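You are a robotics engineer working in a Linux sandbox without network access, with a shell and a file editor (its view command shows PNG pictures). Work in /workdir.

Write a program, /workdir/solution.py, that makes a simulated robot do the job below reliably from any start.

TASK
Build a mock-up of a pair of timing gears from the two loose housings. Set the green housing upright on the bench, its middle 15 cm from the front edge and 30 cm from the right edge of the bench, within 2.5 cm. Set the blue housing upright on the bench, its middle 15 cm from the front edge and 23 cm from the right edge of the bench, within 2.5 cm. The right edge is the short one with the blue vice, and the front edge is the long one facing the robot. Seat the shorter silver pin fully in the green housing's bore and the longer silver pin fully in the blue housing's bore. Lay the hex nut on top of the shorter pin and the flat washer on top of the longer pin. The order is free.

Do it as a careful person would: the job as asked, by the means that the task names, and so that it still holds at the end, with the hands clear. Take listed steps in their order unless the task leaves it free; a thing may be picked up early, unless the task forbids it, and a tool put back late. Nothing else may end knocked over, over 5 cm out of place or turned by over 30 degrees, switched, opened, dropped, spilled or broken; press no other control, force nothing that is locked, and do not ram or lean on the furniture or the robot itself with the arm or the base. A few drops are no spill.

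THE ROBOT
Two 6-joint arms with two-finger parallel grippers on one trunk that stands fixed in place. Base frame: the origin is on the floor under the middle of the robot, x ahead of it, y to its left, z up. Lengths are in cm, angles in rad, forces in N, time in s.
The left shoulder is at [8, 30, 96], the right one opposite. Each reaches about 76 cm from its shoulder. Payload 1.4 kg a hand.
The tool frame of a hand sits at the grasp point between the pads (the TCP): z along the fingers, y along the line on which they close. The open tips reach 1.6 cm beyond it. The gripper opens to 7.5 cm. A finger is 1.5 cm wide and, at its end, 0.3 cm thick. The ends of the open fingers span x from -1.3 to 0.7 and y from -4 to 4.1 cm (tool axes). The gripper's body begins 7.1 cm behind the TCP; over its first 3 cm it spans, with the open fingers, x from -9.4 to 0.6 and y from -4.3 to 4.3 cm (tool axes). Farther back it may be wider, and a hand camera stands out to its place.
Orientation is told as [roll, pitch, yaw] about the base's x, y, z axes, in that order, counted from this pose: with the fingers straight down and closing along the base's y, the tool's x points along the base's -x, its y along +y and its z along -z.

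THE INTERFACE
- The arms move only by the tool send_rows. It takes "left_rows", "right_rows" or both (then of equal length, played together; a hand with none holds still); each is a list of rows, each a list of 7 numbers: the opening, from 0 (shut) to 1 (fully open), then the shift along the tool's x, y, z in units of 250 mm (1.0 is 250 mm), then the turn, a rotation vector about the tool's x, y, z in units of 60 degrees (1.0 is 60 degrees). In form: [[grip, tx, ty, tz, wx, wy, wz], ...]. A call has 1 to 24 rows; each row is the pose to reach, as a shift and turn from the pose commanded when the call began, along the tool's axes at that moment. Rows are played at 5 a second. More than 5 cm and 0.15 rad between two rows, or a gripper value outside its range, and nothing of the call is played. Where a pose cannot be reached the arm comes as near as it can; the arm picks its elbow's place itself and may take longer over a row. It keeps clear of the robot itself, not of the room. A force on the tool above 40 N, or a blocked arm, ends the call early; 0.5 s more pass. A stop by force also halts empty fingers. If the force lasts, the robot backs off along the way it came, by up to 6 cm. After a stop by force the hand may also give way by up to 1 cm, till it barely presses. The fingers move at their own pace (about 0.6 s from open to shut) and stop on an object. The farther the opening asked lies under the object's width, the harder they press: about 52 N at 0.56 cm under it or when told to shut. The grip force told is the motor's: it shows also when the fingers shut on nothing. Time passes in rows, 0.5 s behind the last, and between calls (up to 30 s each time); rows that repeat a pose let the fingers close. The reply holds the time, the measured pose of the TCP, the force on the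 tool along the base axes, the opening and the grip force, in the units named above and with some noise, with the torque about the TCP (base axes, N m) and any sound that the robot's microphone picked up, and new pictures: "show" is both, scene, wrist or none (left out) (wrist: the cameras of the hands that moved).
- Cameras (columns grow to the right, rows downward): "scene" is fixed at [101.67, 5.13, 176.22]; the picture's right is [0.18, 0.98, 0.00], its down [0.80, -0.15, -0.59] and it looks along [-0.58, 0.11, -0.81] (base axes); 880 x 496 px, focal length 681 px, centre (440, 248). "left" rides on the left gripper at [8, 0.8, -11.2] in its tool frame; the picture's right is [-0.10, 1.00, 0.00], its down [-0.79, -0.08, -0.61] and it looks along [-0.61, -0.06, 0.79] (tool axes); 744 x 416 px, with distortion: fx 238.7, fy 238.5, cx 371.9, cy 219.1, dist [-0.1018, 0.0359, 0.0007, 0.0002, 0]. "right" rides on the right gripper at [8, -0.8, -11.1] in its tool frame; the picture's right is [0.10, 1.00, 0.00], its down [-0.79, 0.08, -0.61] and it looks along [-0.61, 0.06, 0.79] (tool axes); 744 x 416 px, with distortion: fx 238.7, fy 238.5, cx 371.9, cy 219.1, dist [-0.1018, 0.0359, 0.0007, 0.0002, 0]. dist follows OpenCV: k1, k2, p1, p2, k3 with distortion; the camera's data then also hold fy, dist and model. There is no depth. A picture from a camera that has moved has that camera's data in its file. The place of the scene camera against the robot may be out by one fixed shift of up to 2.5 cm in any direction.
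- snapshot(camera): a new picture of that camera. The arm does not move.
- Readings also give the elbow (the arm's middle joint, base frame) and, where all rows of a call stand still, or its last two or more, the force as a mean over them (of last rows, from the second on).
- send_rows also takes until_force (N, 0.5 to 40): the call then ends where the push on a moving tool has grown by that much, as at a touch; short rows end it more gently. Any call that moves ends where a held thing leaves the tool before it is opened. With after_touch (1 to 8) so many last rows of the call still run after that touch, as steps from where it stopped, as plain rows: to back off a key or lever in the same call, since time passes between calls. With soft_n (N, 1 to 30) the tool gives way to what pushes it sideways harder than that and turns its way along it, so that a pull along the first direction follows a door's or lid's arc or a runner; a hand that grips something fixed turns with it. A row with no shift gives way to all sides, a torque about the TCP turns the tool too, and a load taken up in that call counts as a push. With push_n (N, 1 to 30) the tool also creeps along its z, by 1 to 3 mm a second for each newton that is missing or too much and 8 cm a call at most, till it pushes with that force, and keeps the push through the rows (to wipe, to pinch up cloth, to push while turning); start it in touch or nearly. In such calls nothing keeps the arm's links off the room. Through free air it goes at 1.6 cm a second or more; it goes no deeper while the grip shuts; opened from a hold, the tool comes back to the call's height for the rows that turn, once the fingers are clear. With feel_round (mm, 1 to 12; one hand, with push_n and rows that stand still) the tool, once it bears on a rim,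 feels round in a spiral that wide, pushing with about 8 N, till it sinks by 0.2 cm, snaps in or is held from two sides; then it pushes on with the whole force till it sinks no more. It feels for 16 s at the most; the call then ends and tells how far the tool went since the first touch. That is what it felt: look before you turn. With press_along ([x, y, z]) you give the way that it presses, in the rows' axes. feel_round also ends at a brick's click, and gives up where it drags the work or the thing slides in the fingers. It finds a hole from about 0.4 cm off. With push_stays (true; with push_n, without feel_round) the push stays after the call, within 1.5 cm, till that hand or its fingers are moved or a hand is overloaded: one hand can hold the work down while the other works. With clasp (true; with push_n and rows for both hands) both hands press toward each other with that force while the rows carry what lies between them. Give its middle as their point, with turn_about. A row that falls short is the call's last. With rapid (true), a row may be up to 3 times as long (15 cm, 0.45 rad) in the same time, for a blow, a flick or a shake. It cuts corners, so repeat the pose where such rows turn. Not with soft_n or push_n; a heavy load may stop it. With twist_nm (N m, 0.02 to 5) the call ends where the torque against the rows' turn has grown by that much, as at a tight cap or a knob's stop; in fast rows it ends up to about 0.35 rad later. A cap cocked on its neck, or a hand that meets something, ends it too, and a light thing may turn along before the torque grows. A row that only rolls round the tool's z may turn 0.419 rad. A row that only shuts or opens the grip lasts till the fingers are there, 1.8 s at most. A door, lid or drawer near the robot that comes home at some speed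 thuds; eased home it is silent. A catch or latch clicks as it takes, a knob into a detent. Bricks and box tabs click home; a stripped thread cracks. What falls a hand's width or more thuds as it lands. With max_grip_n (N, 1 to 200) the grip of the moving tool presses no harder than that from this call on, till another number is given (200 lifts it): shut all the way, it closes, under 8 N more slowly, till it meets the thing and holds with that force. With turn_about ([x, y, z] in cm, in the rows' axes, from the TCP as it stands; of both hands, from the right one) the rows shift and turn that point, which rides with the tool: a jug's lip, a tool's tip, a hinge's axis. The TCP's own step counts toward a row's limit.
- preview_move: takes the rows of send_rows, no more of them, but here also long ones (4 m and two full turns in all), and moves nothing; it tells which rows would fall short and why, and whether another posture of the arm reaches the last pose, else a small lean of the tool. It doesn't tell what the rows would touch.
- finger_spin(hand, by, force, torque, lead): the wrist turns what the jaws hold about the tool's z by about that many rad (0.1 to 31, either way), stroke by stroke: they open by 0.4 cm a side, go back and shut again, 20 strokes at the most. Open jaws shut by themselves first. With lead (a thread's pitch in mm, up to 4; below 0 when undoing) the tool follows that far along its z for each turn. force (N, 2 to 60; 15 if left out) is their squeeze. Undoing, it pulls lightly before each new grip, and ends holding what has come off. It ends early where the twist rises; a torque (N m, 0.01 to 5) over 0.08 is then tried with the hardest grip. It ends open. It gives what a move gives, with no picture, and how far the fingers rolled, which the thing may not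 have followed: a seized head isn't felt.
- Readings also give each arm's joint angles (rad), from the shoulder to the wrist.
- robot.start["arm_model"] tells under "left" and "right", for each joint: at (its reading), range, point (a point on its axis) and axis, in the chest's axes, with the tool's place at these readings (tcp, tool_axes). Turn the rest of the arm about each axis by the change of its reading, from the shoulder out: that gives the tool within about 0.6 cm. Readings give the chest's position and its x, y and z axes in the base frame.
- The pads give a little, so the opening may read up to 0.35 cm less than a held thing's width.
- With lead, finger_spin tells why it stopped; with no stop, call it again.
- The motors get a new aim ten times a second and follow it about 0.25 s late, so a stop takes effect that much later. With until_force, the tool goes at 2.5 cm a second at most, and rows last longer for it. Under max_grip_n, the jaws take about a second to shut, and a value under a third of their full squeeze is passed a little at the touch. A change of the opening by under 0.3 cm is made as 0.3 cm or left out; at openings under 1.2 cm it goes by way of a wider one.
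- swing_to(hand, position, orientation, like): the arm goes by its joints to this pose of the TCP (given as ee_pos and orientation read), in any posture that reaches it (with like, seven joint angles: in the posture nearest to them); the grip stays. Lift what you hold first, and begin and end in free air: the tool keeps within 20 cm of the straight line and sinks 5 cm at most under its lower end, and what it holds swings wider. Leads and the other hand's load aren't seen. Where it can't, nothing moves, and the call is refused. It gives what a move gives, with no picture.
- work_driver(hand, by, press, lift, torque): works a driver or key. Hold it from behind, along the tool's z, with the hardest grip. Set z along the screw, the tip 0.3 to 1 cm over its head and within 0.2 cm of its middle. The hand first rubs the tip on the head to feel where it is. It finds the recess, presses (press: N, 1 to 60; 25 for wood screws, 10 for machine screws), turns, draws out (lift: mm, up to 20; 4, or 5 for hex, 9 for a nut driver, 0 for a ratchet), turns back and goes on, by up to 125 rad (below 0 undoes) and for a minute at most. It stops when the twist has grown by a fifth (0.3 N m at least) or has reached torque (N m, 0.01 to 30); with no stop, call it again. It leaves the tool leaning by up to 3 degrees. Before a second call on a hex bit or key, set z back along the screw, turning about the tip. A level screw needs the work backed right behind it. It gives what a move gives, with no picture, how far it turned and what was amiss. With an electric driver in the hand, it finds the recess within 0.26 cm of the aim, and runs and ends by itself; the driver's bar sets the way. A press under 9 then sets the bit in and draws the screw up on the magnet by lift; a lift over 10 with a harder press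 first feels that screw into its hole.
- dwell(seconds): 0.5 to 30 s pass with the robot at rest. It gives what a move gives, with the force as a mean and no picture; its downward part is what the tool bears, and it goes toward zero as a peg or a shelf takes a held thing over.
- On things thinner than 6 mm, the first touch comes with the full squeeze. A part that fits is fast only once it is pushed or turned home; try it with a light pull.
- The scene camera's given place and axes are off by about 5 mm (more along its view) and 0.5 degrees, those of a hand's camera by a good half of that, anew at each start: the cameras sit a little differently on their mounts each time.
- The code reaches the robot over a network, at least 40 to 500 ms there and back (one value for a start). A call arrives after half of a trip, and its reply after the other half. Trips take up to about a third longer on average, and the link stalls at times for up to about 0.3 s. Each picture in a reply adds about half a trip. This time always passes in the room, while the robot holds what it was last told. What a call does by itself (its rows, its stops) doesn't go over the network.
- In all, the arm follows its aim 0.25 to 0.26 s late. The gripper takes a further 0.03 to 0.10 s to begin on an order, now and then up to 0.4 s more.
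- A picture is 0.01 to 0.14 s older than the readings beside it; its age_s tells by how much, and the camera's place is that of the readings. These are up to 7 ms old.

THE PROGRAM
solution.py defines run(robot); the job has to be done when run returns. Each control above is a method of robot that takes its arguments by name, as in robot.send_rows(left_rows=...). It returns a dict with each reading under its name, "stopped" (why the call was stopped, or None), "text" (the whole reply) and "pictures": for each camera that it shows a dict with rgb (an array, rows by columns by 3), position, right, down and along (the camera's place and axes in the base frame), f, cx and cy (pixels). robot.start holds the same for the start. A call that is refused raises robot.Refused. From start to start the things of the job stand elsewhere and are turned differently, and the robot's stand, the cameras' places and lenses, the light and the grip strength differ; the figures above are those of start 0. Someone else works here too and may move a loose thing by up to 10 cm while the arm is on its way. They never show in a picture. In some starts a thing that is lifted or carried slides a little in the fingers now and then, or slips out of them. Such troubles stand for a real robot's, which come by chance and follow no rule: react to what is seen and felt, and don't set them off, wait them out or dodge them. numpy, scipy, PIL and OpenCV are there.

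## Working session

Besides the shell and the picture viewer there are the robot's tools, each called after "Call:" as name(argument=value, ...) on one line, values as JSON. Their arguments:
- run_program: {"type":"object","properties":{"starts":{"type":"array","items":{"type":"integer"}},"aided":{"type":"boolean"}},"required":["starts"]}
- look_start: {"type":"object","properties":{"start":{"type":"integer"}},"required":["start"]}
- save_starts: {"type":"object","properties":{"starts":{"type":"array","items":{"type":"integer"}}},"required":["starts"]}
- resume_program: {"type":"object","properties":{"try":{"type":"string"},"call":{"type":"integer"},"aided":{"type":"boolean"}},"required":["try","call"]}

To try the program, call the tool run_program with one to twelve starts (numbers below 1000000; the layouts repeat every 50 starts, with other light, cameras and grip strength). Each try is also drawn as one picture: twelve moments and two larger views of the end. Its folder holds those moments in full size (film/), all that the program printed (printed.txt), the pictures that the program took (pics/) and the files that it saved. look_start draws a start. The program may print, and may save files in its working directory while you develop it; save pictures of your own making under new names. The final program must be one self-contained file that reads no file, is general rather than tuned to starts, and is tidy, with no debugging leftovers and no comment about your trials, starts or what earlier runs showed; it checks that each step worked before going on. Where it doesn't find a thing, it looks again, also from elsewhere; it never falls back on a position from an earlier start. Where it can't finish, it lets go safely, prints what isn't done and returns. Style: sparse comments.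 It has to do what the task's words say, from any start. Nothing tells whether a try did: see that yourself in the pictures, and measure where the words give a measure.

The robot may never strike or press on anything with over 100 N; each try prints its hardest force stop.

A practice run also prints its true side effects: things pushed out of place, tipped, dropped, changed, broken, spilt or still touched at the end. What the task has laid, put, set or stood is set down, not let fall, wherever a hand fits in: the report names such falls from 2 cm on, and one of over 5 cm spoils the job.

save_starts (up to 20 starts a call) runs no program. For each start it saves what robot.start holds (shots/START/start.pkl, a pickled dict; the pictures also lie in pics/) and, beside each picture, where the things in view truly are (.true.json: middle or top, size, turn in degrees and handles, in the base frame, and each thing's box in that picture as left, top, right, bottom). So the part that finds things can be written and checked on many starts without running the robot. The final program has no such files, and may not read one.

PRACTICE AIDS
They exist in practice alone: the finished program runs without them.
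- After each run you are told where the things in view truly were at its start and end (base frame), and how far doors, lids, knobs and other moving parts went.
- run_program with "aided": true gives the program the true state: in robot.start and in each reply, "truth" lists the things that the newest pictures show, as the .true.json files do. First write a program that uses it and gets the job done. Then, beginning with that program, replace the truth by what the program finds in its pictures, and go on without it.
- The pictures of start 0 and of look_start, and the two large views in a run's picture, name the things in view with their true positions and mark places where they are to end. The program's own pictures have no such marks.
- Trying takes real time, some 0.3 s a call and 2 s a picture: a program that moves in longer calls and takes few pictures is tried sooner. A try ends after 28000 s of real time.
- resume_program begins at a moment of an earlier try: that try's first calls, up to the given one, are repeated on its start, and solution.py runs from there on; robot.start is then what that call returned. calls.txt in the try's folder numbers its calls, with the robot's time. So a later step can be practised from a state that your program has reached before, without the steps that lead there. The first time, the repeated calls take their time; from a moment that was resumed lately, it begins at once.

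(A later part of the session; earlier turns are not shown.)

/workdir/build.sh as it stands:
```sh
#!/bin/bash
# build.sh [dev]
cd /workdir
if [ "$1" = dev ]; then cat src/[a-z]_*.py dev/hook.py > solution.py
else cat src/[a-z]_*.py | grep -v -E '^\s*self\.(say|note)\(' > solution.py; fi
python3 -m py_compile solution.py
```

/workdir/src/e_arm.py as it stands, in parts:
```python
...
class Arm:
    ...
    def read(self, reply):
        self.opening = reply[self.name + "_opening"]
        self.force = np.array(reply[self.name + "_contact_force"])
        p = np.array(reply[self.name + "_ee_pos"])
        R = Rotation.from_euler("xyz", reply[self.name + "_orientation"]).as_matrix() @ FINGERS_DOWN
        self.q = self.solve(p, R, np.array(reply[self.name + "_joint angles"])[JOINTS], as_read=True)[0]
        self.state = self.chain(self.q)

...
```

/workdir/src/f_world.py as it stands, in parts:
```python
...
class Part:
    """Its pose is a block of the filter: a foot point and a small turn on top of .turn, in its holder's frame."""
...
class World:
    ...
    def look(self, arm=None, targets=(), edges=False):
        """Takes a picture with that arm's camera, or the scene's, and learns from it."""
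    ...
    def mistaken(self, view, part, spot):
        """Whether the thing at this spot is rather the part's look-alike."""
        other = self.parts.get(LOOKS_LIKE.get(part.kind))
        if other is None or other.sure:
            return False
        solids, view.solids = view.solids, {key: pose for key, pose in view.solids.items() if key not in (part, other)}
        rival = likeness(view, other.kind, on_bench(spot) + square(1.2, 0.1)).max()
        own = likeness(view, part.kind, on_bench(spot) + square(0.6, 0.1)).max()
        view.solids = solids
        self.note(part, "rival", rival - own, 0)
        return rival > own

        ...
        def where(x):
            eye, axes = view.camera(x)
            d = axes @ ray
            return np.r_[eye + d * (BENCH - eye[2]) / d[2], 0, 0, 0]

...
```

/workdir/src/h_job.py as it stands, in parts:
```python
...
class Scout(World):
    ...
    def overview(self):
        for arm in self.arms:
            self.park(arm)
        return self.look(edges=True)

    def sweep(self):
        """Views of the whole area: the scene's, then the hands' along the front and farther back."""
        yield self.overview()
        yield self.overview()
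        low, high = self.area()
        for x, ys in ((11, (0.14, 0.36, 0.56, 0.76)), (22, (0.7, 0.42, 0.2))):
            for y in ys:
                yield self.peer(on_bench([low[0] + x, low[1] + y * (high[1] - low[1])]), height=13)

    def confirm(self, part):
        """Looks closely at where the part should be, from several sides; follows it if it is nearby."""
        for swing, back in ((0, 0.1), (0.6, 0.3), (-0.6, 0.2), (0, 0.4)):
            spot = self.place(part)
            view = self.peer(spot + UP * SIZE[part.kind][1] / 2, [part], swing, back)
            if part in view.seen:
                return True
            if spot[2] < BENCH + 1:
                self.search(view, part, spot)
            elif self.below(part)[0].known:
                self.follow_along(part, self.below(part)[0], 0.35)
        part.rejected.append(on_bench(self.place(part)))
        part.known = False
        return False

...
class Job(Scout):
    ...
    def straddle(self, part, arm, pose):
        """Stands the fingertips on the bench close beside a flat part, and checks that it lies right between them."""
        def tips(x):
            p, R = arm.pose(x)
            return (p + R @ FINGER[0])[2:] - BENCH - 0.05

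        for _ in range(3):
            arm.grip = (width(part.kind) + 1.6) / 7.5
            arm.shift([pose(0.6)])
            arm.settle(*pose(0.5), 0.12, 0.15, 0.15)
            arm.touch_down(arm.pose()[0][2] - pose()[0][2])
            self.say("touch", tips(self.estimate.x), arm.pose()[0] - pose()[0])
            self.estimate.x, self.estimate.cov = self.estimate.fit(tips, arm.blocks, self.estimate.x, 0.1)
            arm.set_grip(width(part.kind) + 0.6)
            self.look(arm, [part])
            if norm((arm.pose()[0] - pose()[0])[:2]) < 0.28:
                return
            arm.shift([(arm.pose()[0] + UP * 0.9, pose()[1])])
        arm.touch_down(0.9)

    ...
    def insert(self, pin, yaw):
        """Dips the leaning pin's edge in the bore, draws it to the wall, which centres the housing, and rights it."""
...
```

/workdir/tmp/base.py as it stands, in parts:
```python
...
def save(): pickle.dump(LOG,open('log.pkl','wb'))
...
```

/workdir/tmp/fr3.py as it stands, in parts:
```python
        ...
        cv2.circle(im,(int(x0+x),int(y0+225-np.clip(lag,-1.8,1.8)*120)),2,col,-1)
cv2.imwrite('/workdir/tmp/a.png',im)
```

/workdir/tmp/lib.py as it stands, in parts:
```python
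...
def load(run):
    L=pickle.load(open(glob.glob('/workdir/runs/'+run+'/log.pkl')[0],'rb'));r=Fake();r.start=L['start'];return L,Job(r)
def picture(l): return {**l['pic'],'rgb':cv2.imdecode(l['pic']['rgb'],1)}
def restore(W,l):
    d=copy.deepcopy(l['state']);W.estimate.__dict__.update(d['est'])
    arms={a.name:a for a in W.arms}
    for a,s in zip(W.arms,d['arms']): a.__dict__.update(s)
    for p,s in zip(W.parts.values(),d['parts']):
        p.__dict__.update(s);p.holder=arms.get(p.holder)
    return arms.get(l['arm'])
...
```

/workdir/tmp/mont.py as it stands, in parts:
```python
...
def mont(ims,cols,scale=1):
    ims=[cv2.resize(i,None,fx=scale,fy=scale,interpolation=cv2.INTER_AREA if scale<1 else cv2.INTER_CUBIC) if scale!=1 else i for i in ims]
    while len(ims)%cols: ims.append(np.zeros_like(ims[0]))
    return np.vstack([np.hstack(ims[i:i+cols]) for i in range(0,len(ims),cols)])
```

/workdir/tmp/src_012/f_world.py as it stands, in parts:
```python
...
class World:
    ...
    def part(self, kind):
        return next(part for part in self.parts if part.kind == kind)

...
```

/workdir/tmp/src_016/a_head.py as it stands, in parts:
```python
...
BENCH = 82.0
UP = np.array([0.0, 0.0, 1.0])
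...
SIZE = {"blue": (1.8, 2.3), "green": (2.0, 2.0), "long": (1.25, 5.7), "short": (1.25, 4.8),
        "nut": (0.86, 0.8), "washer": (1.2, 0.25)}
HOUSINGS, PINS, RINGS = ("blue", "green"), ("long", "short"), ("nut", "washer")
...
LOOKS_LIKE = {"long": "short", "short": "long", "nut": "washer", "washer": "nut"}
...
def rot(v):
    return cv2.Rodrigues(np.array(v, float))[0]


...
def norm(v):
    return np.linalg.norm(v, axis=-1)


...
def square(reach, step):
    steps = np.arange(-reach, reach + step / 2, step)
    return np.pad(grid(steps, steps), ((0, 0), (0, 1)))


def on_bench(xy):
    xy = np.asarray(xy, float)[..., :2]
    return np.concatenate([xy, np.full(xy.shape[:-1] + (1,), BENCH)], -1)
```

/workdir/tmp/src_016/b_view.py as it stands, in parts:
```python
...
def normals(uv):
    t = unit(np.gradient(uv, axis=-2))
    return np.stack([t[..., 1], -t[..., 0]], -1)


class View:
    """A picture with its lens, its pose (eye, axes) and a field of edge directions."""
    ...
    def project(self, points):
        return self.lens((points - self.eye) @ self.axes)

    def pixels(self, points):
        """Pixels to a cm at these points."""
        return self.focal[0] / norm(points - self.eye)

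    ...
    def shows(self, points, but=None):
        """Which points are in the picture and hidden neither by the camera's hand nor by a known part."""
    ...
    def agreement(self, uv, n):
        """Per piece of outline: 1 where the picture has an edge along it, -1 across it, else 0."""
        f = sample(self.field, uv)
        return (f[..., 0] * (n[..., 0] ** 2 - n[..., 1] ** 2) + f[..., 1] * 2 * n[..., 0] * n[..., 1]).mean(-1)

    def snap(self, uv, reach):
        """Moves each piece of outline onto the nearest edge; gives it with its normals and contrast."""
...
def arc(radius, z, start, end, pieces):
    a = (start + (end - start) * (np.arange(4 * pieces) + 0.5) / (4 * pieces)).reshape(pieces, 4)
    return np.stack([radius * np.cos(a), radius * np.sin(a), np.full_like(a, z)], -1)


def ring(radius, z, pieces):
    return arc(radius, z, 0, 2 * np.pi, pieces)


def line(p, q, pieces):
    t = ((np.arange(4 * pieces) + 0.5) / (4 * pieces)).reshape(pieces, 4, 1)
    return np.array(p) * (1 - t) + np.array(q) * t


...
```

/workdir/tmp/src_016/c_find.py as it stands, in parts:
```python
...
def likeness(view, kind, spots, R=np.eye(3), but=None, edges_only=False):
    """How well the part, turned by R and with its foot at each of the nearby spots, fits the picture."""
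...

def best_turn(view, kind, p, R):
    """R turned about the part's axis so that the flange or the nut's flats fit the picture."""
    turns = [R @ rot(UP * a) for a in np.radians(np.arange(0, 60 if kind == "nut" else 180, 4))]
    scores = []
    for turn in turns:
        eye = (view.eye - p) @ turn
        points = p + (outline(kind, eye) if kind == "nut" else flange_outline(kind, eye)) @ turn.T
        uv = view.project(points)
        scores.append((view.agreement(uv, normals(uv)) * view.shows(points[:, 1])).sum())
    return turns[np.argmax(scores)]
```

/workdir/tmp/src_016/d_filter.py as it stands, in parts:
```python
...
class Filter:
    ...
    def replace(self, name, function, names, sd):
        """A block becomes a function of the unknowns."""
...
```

```bash
cd /workdir && cat > tmp/pinlib.py <<'E'
exec(open('/workdir/tmp/lib.py').read());sys.path.insert(0,'/workdir/tmp');from mont import mont
D=pickle.load(open('/workdir/tmp/pinset.pkl','rb'))
def view(d):
    v=View(picture(d));v.eye,v.axes,v.hand=d['eye'],d['axes'],d['hand'];v.solids={Part(k):s for k,s in d['solids'].items()};return v
def crop(d,v,S=150):
    c=d['foot']+UP*2.6;u=v.project(c);h=int(np.clip(v.pixels(c)*4,20,90));im=picture(d)['rgb']
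    x0=int(np.clip(u[0]-h,0,im.shape[1]-2*h));y0=int(np.clip(u[1]-h,0,im.shape[0]-2*h))
    return np.ascontiguousarray(cv2.resize(im[y0:y0+2*h,x0:x0+2*h,::-1],(S,S),interpolation=cv2.INTER_CUBIC)[::-1,::-1])
E
cat > tmp/p1.py <<'E'
exec(open('/workdir/tmp/pinlib.py').read())
ims=[]
for j in list(range(0,len(D),7))[:45]:
    d=D[j];v=view(d);im=crop(d,v);cv2.putText(im,'%d%s'%(j,d['true'][0]),(2,12),0,.45,(0,0,255),1);ims.append(im)
cv2.imwrite('/workdir/tmp/a.png',mont(ims,9))
print([(j,d['run'],d['i'],d['kind']) for j,d in enumerate(D) if d['kind']!=d['true']])
E
python3 tmp/p1.py
```

```text
[(270, '025_start109', 18, 'short'), (271, '025_start109', 19, 'short'), (272, '025_start109', 20, 'short'), (273, '025_start109', 32, 'long'), (274, '025_start109', 38, 'short'), (275, '025_start109', 39, 'short'), (276, '025_start109', 51, 'short'), (277, '025_start109', 53, 'long'), (278, '025_start109', 54, 'long'), (279, '025_start109', 55, 'long'), (301, '025_start113', 11, 'long'), (302, '025_start113', 12, 'long'), (303, '025_start113', 13, 'long'), (304, '025_start113', 14, 'long')]
```

View /workdir/tmp/a.png

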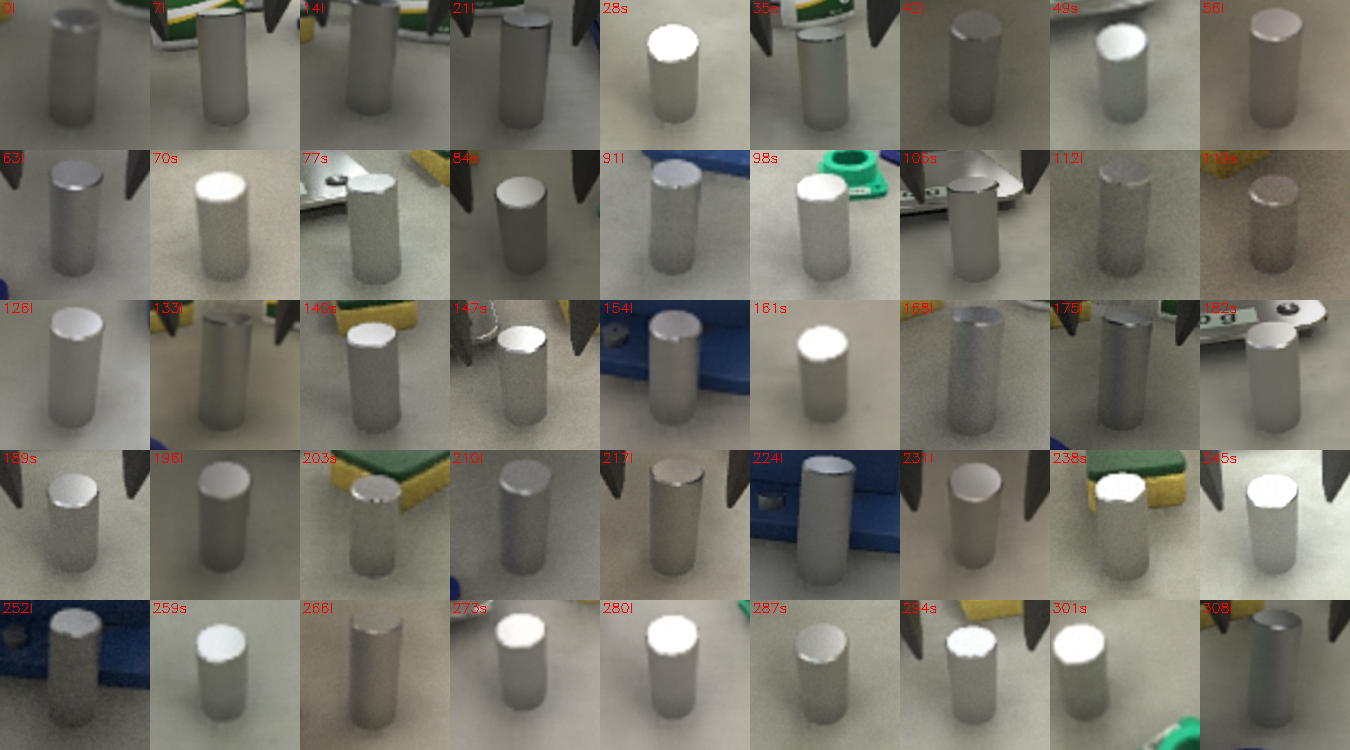

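```bash
cd /workdir && cat > tmp/p2.py <<'E'
exec(open('/workdir/tmp/pinlib.py').read())
def old(v,d):
    spot=d['foot'];own=d['kind'];r=LOOKS_LIKE[own]
    s={r:likeness(v,r,on_bench(spot)+square(1.2,.1)).max(),own:likeness(v,own,on_bench(spot)+square(.6,.1)).max()}
    return s['long']-s['short']
def fits(view,points,spots):
    uv=view.project(spots[:,None,None]+points)
    seen=view.shows(spots[:,None]+points[:,1])
    return (view.agreement(uv,normals(uv[len(uv)//2]))*seen).mean(1)
def length(view,spot):
    radius=1.25;eye=view.eye-spot
    facing=np.arctan2(eye[1],eye[0]);half=np.arccos(radius/norm(eye[:2]))
    lower=np.vstack([arc(radius-.02,0,facing-half,facing+half,8)]+[line(*[[radius*np.cos(a),radius*np.sin(a),z] for z in(.2,4.2)],3) for a in(facing-half,facing+half)])
    spots=on_bench(spot)+square(2.0,.07)@rot(UP*facing).T
    s=fits(view,lower,spots);foot=spots[np.argmax(s)]
    hs=np.arange(4.0,6.6,.05)
    t=fits(view,arc(radius-.03,0,0,2*np.pi,10),foot+UP*hs[:,None])
    return hs[np.argmax(t)],s.max(),t.max()
R=[]
for j,d in enumerate(D):
    v=view(d);R.append((j,d['true']=='long',d['seen'],old(v,d),*length(v,d['foot']),v.pixels(d['foot']),v.eye[2]-82))
R=np.array(R);np.save('/workdir/tmp/p2.npy',R)
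for lab in(1,0):
    r=R[R[:,1]==lab];print('long' if lab else 'short',len(r))
    for c in(3,4,5,6): print('  ',c,np.percentile(r[:,c],[0,2,10,50,90,98,100]))
bad=R[(abs(R[:,4]-np.where(R[:,1],5.7,4.8))>.25)|(R[:,3]*(R[:,1]*2-1)<.03)]
for b in bad: print(D[int(b[0])]['run'],D[int(b[0])]['i'],b)
E
time python3 tmp/p2.py
```

```text
long 164
   3 [-0.5  -0.21  0.09  0.18  0.28  0.33  0.34]
   4 [4.45 5.34 5.55 5.65 5.75 5.99 6.55]
   5 [0.08 0.54 0.7  0.83 0.91 0.93 0.94]
   6 [0.09 0.33 0.45 0.77 0.91 0.94 0.96]
short 153
   3 [-0.5  -0.46 -0.39 -0.25 -0.12 -0.09 -0.05]
   4 [4.6  4.6  4.7  4.8  4.9  4.95 5.8 ]
   5 [0.57 0.62 0.73 0.85 0.91 0.93 0.95]
   6 [0.45 0.54 0.62 0.86 0.94 0.95 0.96]
016_start10 30 [ 2.    1.    0.   -0.07  6.05  0.18  0.09 13.5  11.04]
016_start10 32 [ 4.    1.    0.   -0.06  6.55  0.78  0.24 13.87  9.88]
016_start10 34 [ 6.    1.    0.   -0.24  4.45  0.08  0.28 13.47 11.35]
016_start10 45 [11.    1.    0.   -0.27  5.1   0.54  0.45 13.67 10.96]
016_start10 47 [13.    1.    1.    0.09  5.45  0.71  0.62 13.42 11.79]
016_start10 48 [14.    1.    0.   -0.08  6.    0.79  0.33 14.49  8.47]
017_start18 36 [78.    0.    1.   -0.09  5.8   0.79  0.54 14.68  7.77]
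024_start102 33 [169.     1.     1.     0.17   6.2    0.7    0.45  14.87   8.23]
024_start68 40 [227.     0.     1.    -0.09   5.7    0.84   0.6   14.65   7.67]
025_start109 20 [272.     1.     1.    -0.11   5.45   0.79   0.76   9.97  13.87]
025_start109 38 [274.     1.     1.    -0.5    5.3    0.69   0.9   13.13  11.46]
025_start109 39 [275.     1.     1.    -0.5    5.2    0.55   0.74  14.57   8.67]
real	0m30.041s
user	0m29.521s
sys	0m0.881s
```

```bash
cd /workdir && cat > tmp/p3.py <<'E'
exec(open('/workdir/tmp/pinlib.py').read())
def pin_length(view, spot):
    radius, eye = SIZE["long"][0], view.eye - spot
    facing, half = np.arctan2(eye[1], eye[0]), np.arccos(min(radius / norm(eye[:2]), 1))
    def best(points, spots):
        uv = view.project(spots[:, None, None] + points)
        scores = (view.agreement(uv, normals(uv[len(uv) // 2])) * view.shows(spots[:, None] + points[:, 1])).mean(1)
        return spots[np.argmax(scores)], scores.max()
    base = arc(radius - 0.02, 0, facing - half, facing + half, 8)
    lower = np.vstack([base] + [line(p + UP * 0.2, p + UP * 4.2, 4) for p in (base[0, 0], base[-1, -1])])
    foot = best(lower, on_bench(spot) + square(2.0, 0.1))[0]
    foot, low = best(lower, (foot + square(0.2, 0.05) + np.linspace(-0.08, 0.08, 17)[:, None, None] * eye).reshape(-1, 3))
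    top, high = best(ring(radius - 0.03, 0, 10), foot + UP * np.arange(4.2, 6.3, 0.04)[:, None])
    return top[2]-foot[2],low,high
R=[]
for j,d in enumerate(D):
    v=view(d);R.append((j,d['true']=='long',d['seen'],d['named'],*pin_length(v,d['foot']),v.pixels(d['foot']),v.eye[2]-82))
R=np.array(R);np.save('/workdir/tmp/p3.npy',R)
for lab in(1,0):
  for named in(0,1):
    r=R[(R[:,1]==lab)&(R[:,3]==named)];print('long' if lab else 'short',named,len(r))
    for c in(4,5,6): print('  ',c,np.percentile(r[:,c],[0,2,10,50,90,98,100]))
bad=R[(abs(R[:,4]-np.where(R[:,1],5.7,4.8))>.25)]
for b in bad: print(D[int(b[0])]['run'],D[int(b[0])]['i'],b)
print(R[270:280])
E
time python3 tmp/p3.py
```

```text
long 0 51
   4 [5.4  5.48 5.52 5.64 5.8  6.12 6.12]
   5 [0.63 0.71 0.79 0.88 0.93 0.94 0.94]
   6 [0.37 0.42 0.51 0.83 0.93 0.95 0.95]
long 1 113
   4 [4.2  5.48 5.52 5.68 5.84 6.03 6.28]
   5 [0.11 0.57 0.7  0.81 0.92 0.95 0.96]
   6 [0.07 0.31 0.44 0.75 0.91 0.94 0.96]
short 0 52
   4 [4.56 4.6  4.8  5.04 5.2  5.32 5.44]
   5 [0.67 0.74 0.75 0.87 0.94 0.95 0.96]
   6 [0.55 0.61 0.75 0.92 0.95 0.95 0.96]
short 1 101
   4 [4.56 4.68 4.72 4.88 5.04 5.24 6.12]
   5 [0.55 0.6  0.69 0.86 0.92 0.94 0.95]
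   6 [0.45 0.52 0.61 0.85 0.93 0.95 0.95]
016_start10 11 [ 1.    0.    1.    0.    5.44  0.8   0.83 10.48 19.65]
016_start10 30 [ 2.    1.    0.    1.    6.    0.18  0.07 13.5  11.04]
016_start10 32 [ 4.    1.    0.    1.    6.28  0.81  0.33 13.87  9.88]
016_start10 34 [ 6.    1.    0.    1.    4.2   0.11  0.27 13.47 11.35]
016_start11 21 [19.    0.    1.    0.    5.12  0.86  0.95 10.51 19.53]
016_start12 11 [25.    0.    1.    0.    5.2   0.92  0.94 10.6  19.19]
016_start12 34 [28.    0.    1.    1.    5.08  0.9   0.92 12.01 15.96]
017_start10 11 [37.    0.    1.    0.    5.2   0.85  0.85 10.42 19.81]
017_start10 35 [40.    0.    1.    1.    5.16  0.82  0.85 11.94 16.4 ]
017_start13 11 [43.    0.    1.    0.    5.08  0.84  0.94 10.59 18.61]
017_start16 11 [61.    0.    1.    0.    5.08  0.83  0.94 10.25 19.74]
017_start17 11 [67.    0.    1.    0.    5.12  0.81  0.93 10.79 18.62]
017_start18 11 [73.    0.    1.    0.    5.2   0.91  0.67  9.94 15.83]
017_start18 27 [74.    0.    1.    1.    5.16  0.9   0.65  9.86 15.9 ]
017_start18 36 [78.    0.    1.    1.    5.96  0.83  0.52 14.68  7.77]
017_start19 11 [80.    0.    1.    0.    5.2   0.9   0.94 10.92 18.65]
019_start50 11 [86.    0.    1.    0.    5.12  0.75  0.96 10.2  17.98]
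019_start52 36 [105.     0.     1.     1.     5.2    0.83   0.62  15.07   8.82]
019_start56 11 [125.     0.     1.     0.     5.16   0.93   0.95  10.59  18.19]
019_start57 34 [134.     0.     1.     1.     5.08   0.77   0.87  12.03  15.31]
019_start61 17 [149.     0.     1.     0.     5.08   0.81   0.95  10.43  19.62]
019_start61 40 [152.     0.     1.     1.     5.12   0.79   0.94  11.92  16.51]
019_start62 11 [155.     0.     1.     0.     5.24   0.88   0.92  10.45  19.52]
024_start101 11 [161.     0.     1.     0.     5.2    0.94   0.95  10.32  17.8 ]
024_start101 36 [165.     0.     1.     1.     5.08   0.89   0.8   13.79  10.37]
024_start102 33 [169.     1.     1.     1.     6.16   0.7    0.46  14.87   8.23]
024_start107 9 [172.     1.     1.     0.     5.4    0.82   0.83  10.34  15.86]
024_start52 36 [183.     0.     1.     1.     5.24   0.84   0.59  15.09   8.7 ]
024_start63 11 [191.     0.     1.     0.     5.16   0.87   0.93  10.56  18.68]
024_start68 14 [221.     0.     1.     0.     5.16   0.94   0.79   9.83  15.91]
024_start68 40 [227.     0.     1.     1.     6.12   0.9    0.58  14.65   7.67]
024_start69 11 [229.     0.     1.     0.     5.08   0.93   0.94  10.58  18.72]
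024_start69 27 [230.     1.     1.     1.     6.04   0.88   0.93  11.8   17.91]
025_start103 9 [240.     1.     1.     0.     6.12   0.87   0.94  10.64  19.07]
025_start103 11 [241.     0.     1.     0.     5.12   0.86   0.86  10.59  19.56]
025_start104 28 [249.     1.     1.     1.     5.44   0.75   0.49  14.42   9.34]
025_start106 11 [259.     0.     1.     0.     5.16   0.91   0.93  10.2   18.87]
025_start109 19 [271.     1.     0.     0.     6.12   0.79   0.78   9.64  13.94]
025_start111 11 [290.     0.     1.     0.     5.32   0.8    0.94  10.41  19.35]
025_start113 11 [301.     0.     0.     0.     5.12   0.86   0.95  10.24  19.07]
025_start113 13 [303.     0.     0.     0.     5.12   0.87   0.61  10.43  18.39]
025_start113 14 [304.     0.     0.     0.     5.12   0.94   0.94  10.18  15.84]
025_start113 18 [306.     0.     1.     0.     5.28   0.92   0.94  10.31  18.67]
[[270.     1.     0.     0.     5.6    0.76   0.87  10.12  15.46]
 [271.     1.     0.     0.     6.12   0.79   0.78   9.64  13.94]
 [272.     1.     1.     0.     5.76   0.82   0.81   9.97  13.87]
 [273.     0.     1.     0.     4.96   0.92   0.95  10.36  18.28]
 [274.     1.     1.     1.     5.68   0.75   0.91  13.13  11.46]
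 [275.     1.     1.     1.     5.64   0.7    0.88  14.57   8.67]
 [276.     1.     1.     1.     5.6    0.91   0.72  12.52  10.95]
 [277.     0.     1.     1.     4.92   0.93   0.93  10.27  18.04]
 [278.     0.     1.     1.     5.04   0.92   0.91  12.89  13.46]
 [279.     0.     1.     1.     4.92   0.9    0.87  13.35  11.06]]
real	0m23.272s
user	0m23.084s
sys	0m0.515s
```

```bash
cd /workdir && rm -rf tmp/src_025 && cp -r src tmp/src_025 && python3 - <<'E'
import re
def sub(f,a,b):
    s=open(f).read();assert s.count(a)==1,(f,a,s.count(a));open(f,'w').write(s.replace(a,b))
sub('src/c_find.py','''def best_turn(''','''def which_pin(view, spot):
    """Which pin stands near this spot, by the height of its rim over its foot; None if that isn't clear."""
    def best(points, spots):
        uv = view.project(spots[:, None, None] + points)
        scores = view.agreement(uv, normals(uv[len(uv) // 2])).mean(1)
        return spots[np.argmax(scores)], scores.max()

    radius, eye = SIZE["long"][0], view.eye - spot
    facing, half = np.arctan2(eye[1], eye[0]), np.arccos(min(radius / norm(eye[:2]), 1))
    base = arc(radius - 0.02, 0, facing - half, facing + half, 8)
    flanks = [line(p + UP * 0.2, p + UP * 4.2, 3) for p in (base[0, 0], base[-1, -1])]
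    foot, foot_fit = best(np.vstack([base] + flanks), on_bench(spot) + square(2.0, 0.07))
    rim, rim_fit = best(ring(radius - 0.03, 0, 10), foot + UP * np.arange(4.0, 6.6, 0.05)[:, None])
    fitting = [kind for kind in PINS if abs(rim[2] - BENCH - SIZE[kind][1]) < 0.3]
    return fitting[0] if fitting and min(foot_fit, rim_fit) > 0.4 else None


def best_turn(''')
sub('src/f_world.py','''        """Whether the thing at this spot is rather the part's look-alike."""
        other = self.parts.get(LOOKS_LIKE.get(part.kind))
        if other is None or other.sure:
            return False
''','''        """Whether the thing at this spot may rather be the part's look-alike."""
        other = self.parts.get(LOOKS_LIKE.get(part.kind))
        if other is None or other.sure:
            return False
        if part.kind in PINS:  # only a close view tells their lengths apart
            return view.arm is not None and which_pin(view, spot) != part.kind
''')
sub('src/h_job.py','''            if part in view.seen:
                return True
            if spot[2] < BENCH + 1:
''','''            if part in view.seen:
                return True
            if part.kind in PINS and which_pin(view, spot) == LOOKS_LIKE[part.kind]:
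                break
            if spot[2] < BENCH + 1:
''')
sub('src/h_job.py','''        yield self.overview()
        yield self.overview()
''','''        for _ in range(3):
            yield self.overview()
''')
sub('src/h_job.py','(22, (0.7, 0.42, 0.2))','(22, (0.7, 0.48, 0.28, 0.1))')
E
cat > tmp/p4.py <<'E'
exec(open('/workdir/tmp/lib.py').read())
D=pickle.load(open('/workdir/tmp/pinset.pkl','rb'));last=None;res=[]
wp=which_pin
def which_pin(v,s):
    r=wp(v,s);CALLS.append(r);return r
for d in D:
    if d['named']: continue
    if d['run']!=last: L,W=load(d['run']);last=d['run']
    l=L['looks'][d['i']];CALLS=[]
    arm=restore(W,l)
    for k in PINS: W.parts[k].sure=False
    W.robot.pic=picture(l);v=W.look(arm,[W.parts[k] for k in l['targets']],l['edges'])
    res.append((d['true'],CALLS[0] if CALLS else 'nocall'))
    if res[-1][0]!=res[-1][1]: print(d['run'],d['i'],d['kind'],res[-1])
import collections;print(collections.Counter(res))
E
time python3 tmp/p4.py
```

```text
016_start11 14 long ('long', None)
017_start10 9 long ('long', None)
019_start54 9 long ('long', None)
024_start60 9 long ('long', None)
024_start69 11 short ('short', None)
025_start103 9 long ('long', None)
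025_start113 11 long ('short', 'nocall')
025_start113 12 long ('short', 'nocall')
025_start113 13 long ('short', 'nocall')
025_start113 14 long ('short', 'nocall')
Counter({('short', 'short'): 47, ('long', 'long'): 46, ('long', None): 5, ('short', 'nocall'): 4, ('short', None): 1})
real	0m24.118s
user	0m23.962s
sys	0m1.373s
```

```bash
cd /workdir && cat > tmp/p5.py <<'E'
exec(open('/workdir/tmp/lib.py').read())
src=open('/workdir/src/c_find.py').read();src=src[src.index('def which_pin'):src.index('def best_turn')].replace('    fitting = ','    print("   h %.2f %.2f %.2f"%(rim[2]-82,foot_fit,rim_fit),foot-spot,view.eye[2]-82)\n    fitting = ');exec(src)
for run,i in(('016_start11',14),('017_start10',9),('019_start54',9),('024_start60',9),('024_start69',11),('025_start103',9),('025_start109',18),('025_start109',19),('025_start109',20)):
    L,W=load(run);l=L['looks'][i];arm=restore(W,l)
    for k in PINS: W.parts[k].sure=False
    print(run,i);W.robot.pic=picture(l);v=W.look(arm,[W.parts[k] for k in l['targets']],l['edges'])
E
python3 tmp/p5.py
```

```text
016_start11 14
   h 6.05 0.89 0.76 [ 0.03 -0.04  0.  ] 18.3936492449117
017_start10 9
   h 5.35 0.92 0.50 [0.1 0.1 0. ] 14.264470808420157
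019_start54 9
   h 5.65 0.79 0.36 [ 0.03 -0.04  0.  ] 15.845079120783396
024_start60 9
   h 5.40 0.82 0.52 [ 0.03 -0.04  0.  ] 13.881452644406323
024_start69 11
   h 5.20 0.93 0.94 [-0.11  0.03  0.  ] 19.37693835408892
025_start103 9
   h 6.15 0.85 0.93 [-0.18 -0.04  0.  ] 19.3309863131998
025_start109 18
   h 5.60 0.74 0.88 [-1.23 -0.25  0.  ] 15.460366723776616
025_start109 19
   h 5.65 0.72 0.81 [-1.02 -1.23  0.  ] 14.034504085305286
025_start109 20
   h 5.70 0.82 0.82 [-1.58  0.66  0.  ] 14.190898666015386
```

```bash
cd /workdir && cat > tmp/p6.py <<'E'
exec(open('/workdir/tmp/pinlib.py').read())
ims=[]
def dbg(view,base,flanks,foot,rim):
    im=np.clip(view.rgb,0,255).astype(np.uint8)[...,::-1];c=view.project((foot+rim)/2);x0,y0=(c-40).astype(int)
    im=cv2.resize(np.ascontiguousarray(im[y0:y0+80,x0:x0+80]),None,fx=4,fy=4,interpolation=cv2.INTER_CUBIC);raw=im.copy()
    P=np.vstack([(foot+np.vstack([base]+flanks)).reshape(-1,3),(rim+ring(1.22,0,10)).reshape(-1,3)])[::2]
    for u in (view.project(P)-[x0,y0]+.5)*4-.5: cv2.circle(im,tuple(int(round(k)) for k in u),1,(0,255,255),-1)
    ims.append(np.vstack([raw[::-1,::-1],im[::-1,::-1]]))
src=open('/workdir/src/c_find.py').read();src=src[src.index('def which_pin'):src.index('def best_turn')].replace('    fitting = ','    dbg(view,base,flanks,foot,rim)\n    fitting = ');exec(src)
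for run,i in(('016_start11',14),('017_start10',9),('024_start60',9),('024_start69',11),('025_start103',9)):
    L,W=load(run);l=L['looks'][i];arm=restore(W,l)
    for k in PINS: W.parts[k].sure=False
    W.robot.pic=picture(l);v=W.look(arm,[W.parts[k] for k in l['targets']],l['edges'])
cv2.imwrite('/workdir/tmp/a.png',mont(ims,5))
E
python3 tmp/p6.py
```

```text
(no output)
```

View /workdir/tmp/a.png

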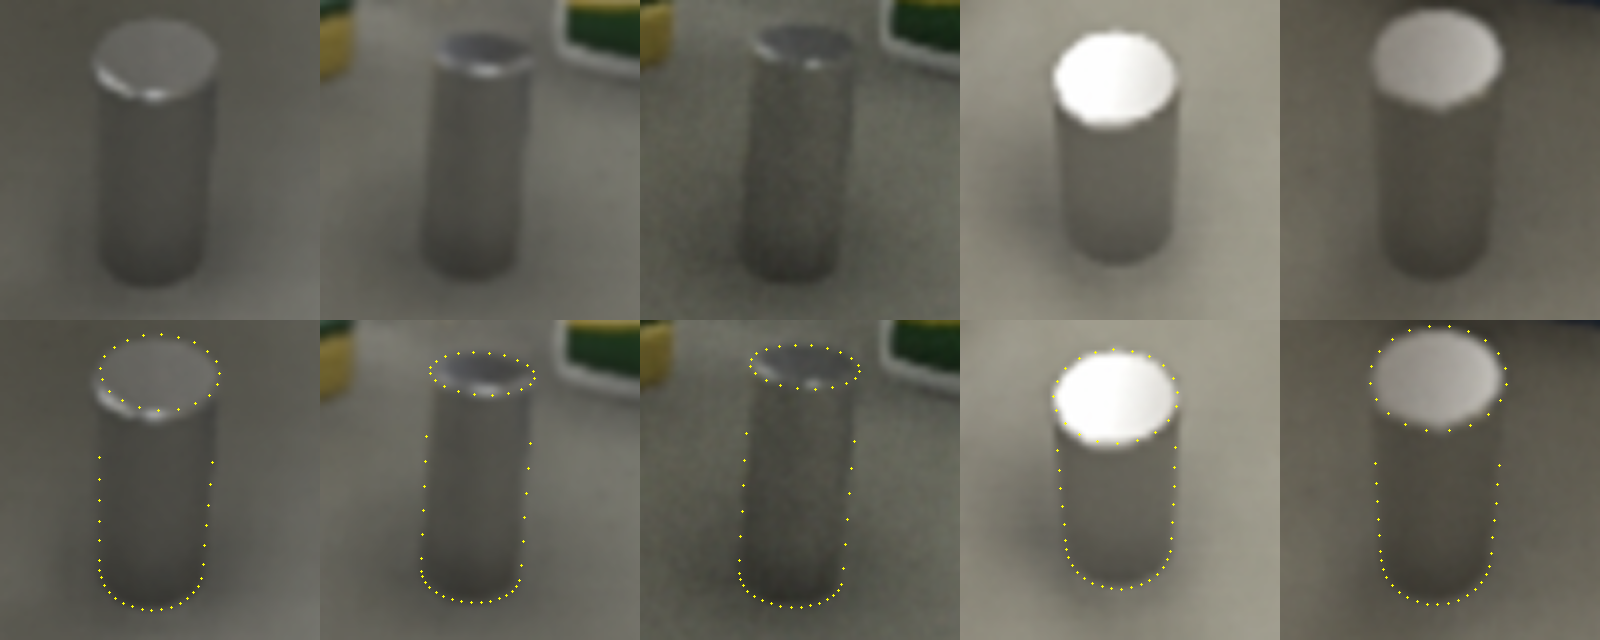

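```bash
cd /workdir && python3 - <<'E'
s=open('src/c_find.py').read()
a=s.index('def which_pin');b=s.index('def best_turn')
s=s[:a]+'''def which_pin(view, spot):
    """Which pin stands near this spot, by the height of its rim over its foot; None if that isn't clear."""
    def best(points, spots):
        uv = view.project(spots[:, None, None] + points)
        scores = view.agreement(uv, normals(uv[len(uv) // 2])).mean(1)
        return spots[np.argmax(scores)], scores.max()

    def level(points):
        uv = view.project(points)
        found, n, _ = view.snap(uv, 2)
        off, rate = (((end - uv) * n).sum(-1).mean(-1) for end in (found, view.project(points + UP)))
        return points[0, 0, 2] + off @ rate / (rate @ rate)

    radius, eye = SIZE["long"][0], view.eye - spot
    facing, half = np.arctan2(eye[1], eye[0]), np.arccos(min(radius / norm(eye[:2]), 1))
    base, rim = arc(radius - 0.02, 0, facing - half, facing + half, 8), ring(radius - 0.03, 0, 10)
    flanks = [line(p + UP * 0.2, p + UP * 4.2, 3) for p in (base[0, 0], base[-1, -1])]
    foot, foot_fit = best(np.vstack([base] + flanks), on_bench(spot) + square(2.0, 0.07))
    top, top_fit = best(rim, foot + UP * np.arange(4.0, 6.6, 0.05)[:, None])
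    length = level(top + rim) - level(foot + base)
    fitting = [kind for kind in PINS if abs(length - SIZE[kind][1]) < 0.3]
    return fitting[0] if fitting and min(foot_fit, top_fit) > 0.35 else None


'''+s[b:]
open('src/c_find.py','w').write(s)
E
cat > tmp/p4.py <<'E'
exec(open('/workdir/tmp/lib.py').read())
D=pickle.load(open('/workdir/tmp/pinset.pkl','rb'));last=None;res=[]
src=open('/workdir/src/c_find.py').read();src=src[src.index('def which_pin'):src.index('def best_turn')].replace('    fitting = ','    CALLS.append((length,top[2]-82,foot_fit,top_fit))\n    fitting = ');exec(src)
for d in D:
    if d['named']: continue
    if d['run']!=last: L,W=load(d['run']);last=d['run']
    l=L['looks'][d['i']];CALLS=[]
    arm=restore(W,l)
    for k in PINS: W.parts[k].sure=False
    W.robot.pic=picture(l);v=W.look(arm,[W.parts[k] for k in l['targets']],l['edges'])
    if CALLS: res.append((d['true']=='long',*CALLS[0]))
R=np.array(res)
for lab in(0,1):
    for c in(1,2,3,4): print(lab,c,np.percentile(R[R[:,0]==lab,c],[0,2,10,50,90,98,100]))
E
time python3 tmp/p4.py
```

```text
0 1 [4.51 4.56 4.6  4.72 4.84 4.94 5.05]
0 2 [4.55 4.55 4.65 4.8  5.   5.06 5.2 ]
0 3 [0.67 0.74 0.77 0.86 0.93 0.94 0.96]
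0 4 [0.56 0.63 0.73 0.91 0.94 0.95 0.96]
1 1 [5.31 5.35 5.5  5.62 5.75 5.96 6.01]
1 2 [5.35 5.4  5.5  5.6  5.8  6.05 6.15]
1 3 [0.62 0.7  0.79 0.87 0.92 0.93 0.94]
1 4 [0.36 0.41 0.5  0.81 0.93 0.95 0.95]
real	0m22.701s
user	0m22.989s
sys	0m0.998s
```

```bash
cd /workdir && python3 - <<'E'
def sub(f,a,b):
    s=open(f).read();assert s.count(a)==1,(f,a,s.count(a));open(f,'w').write(s.replace(a,b))
sub('src/c_find.py','''    length = level(top + rim) - level(foot + base)
    fitting = [kind for kind in PINS if abs(length - SIZE[kind][1]) < 0.3]
''','''    length = level(top + rim) - level(foot + base) + 0.08  # with the chamfers
    fitting = [kind for kind in PINS if abs(length - SIZE[kind][1]) < 0.33]
''')
E
./build.sh dev
```

```text
(no output)
```

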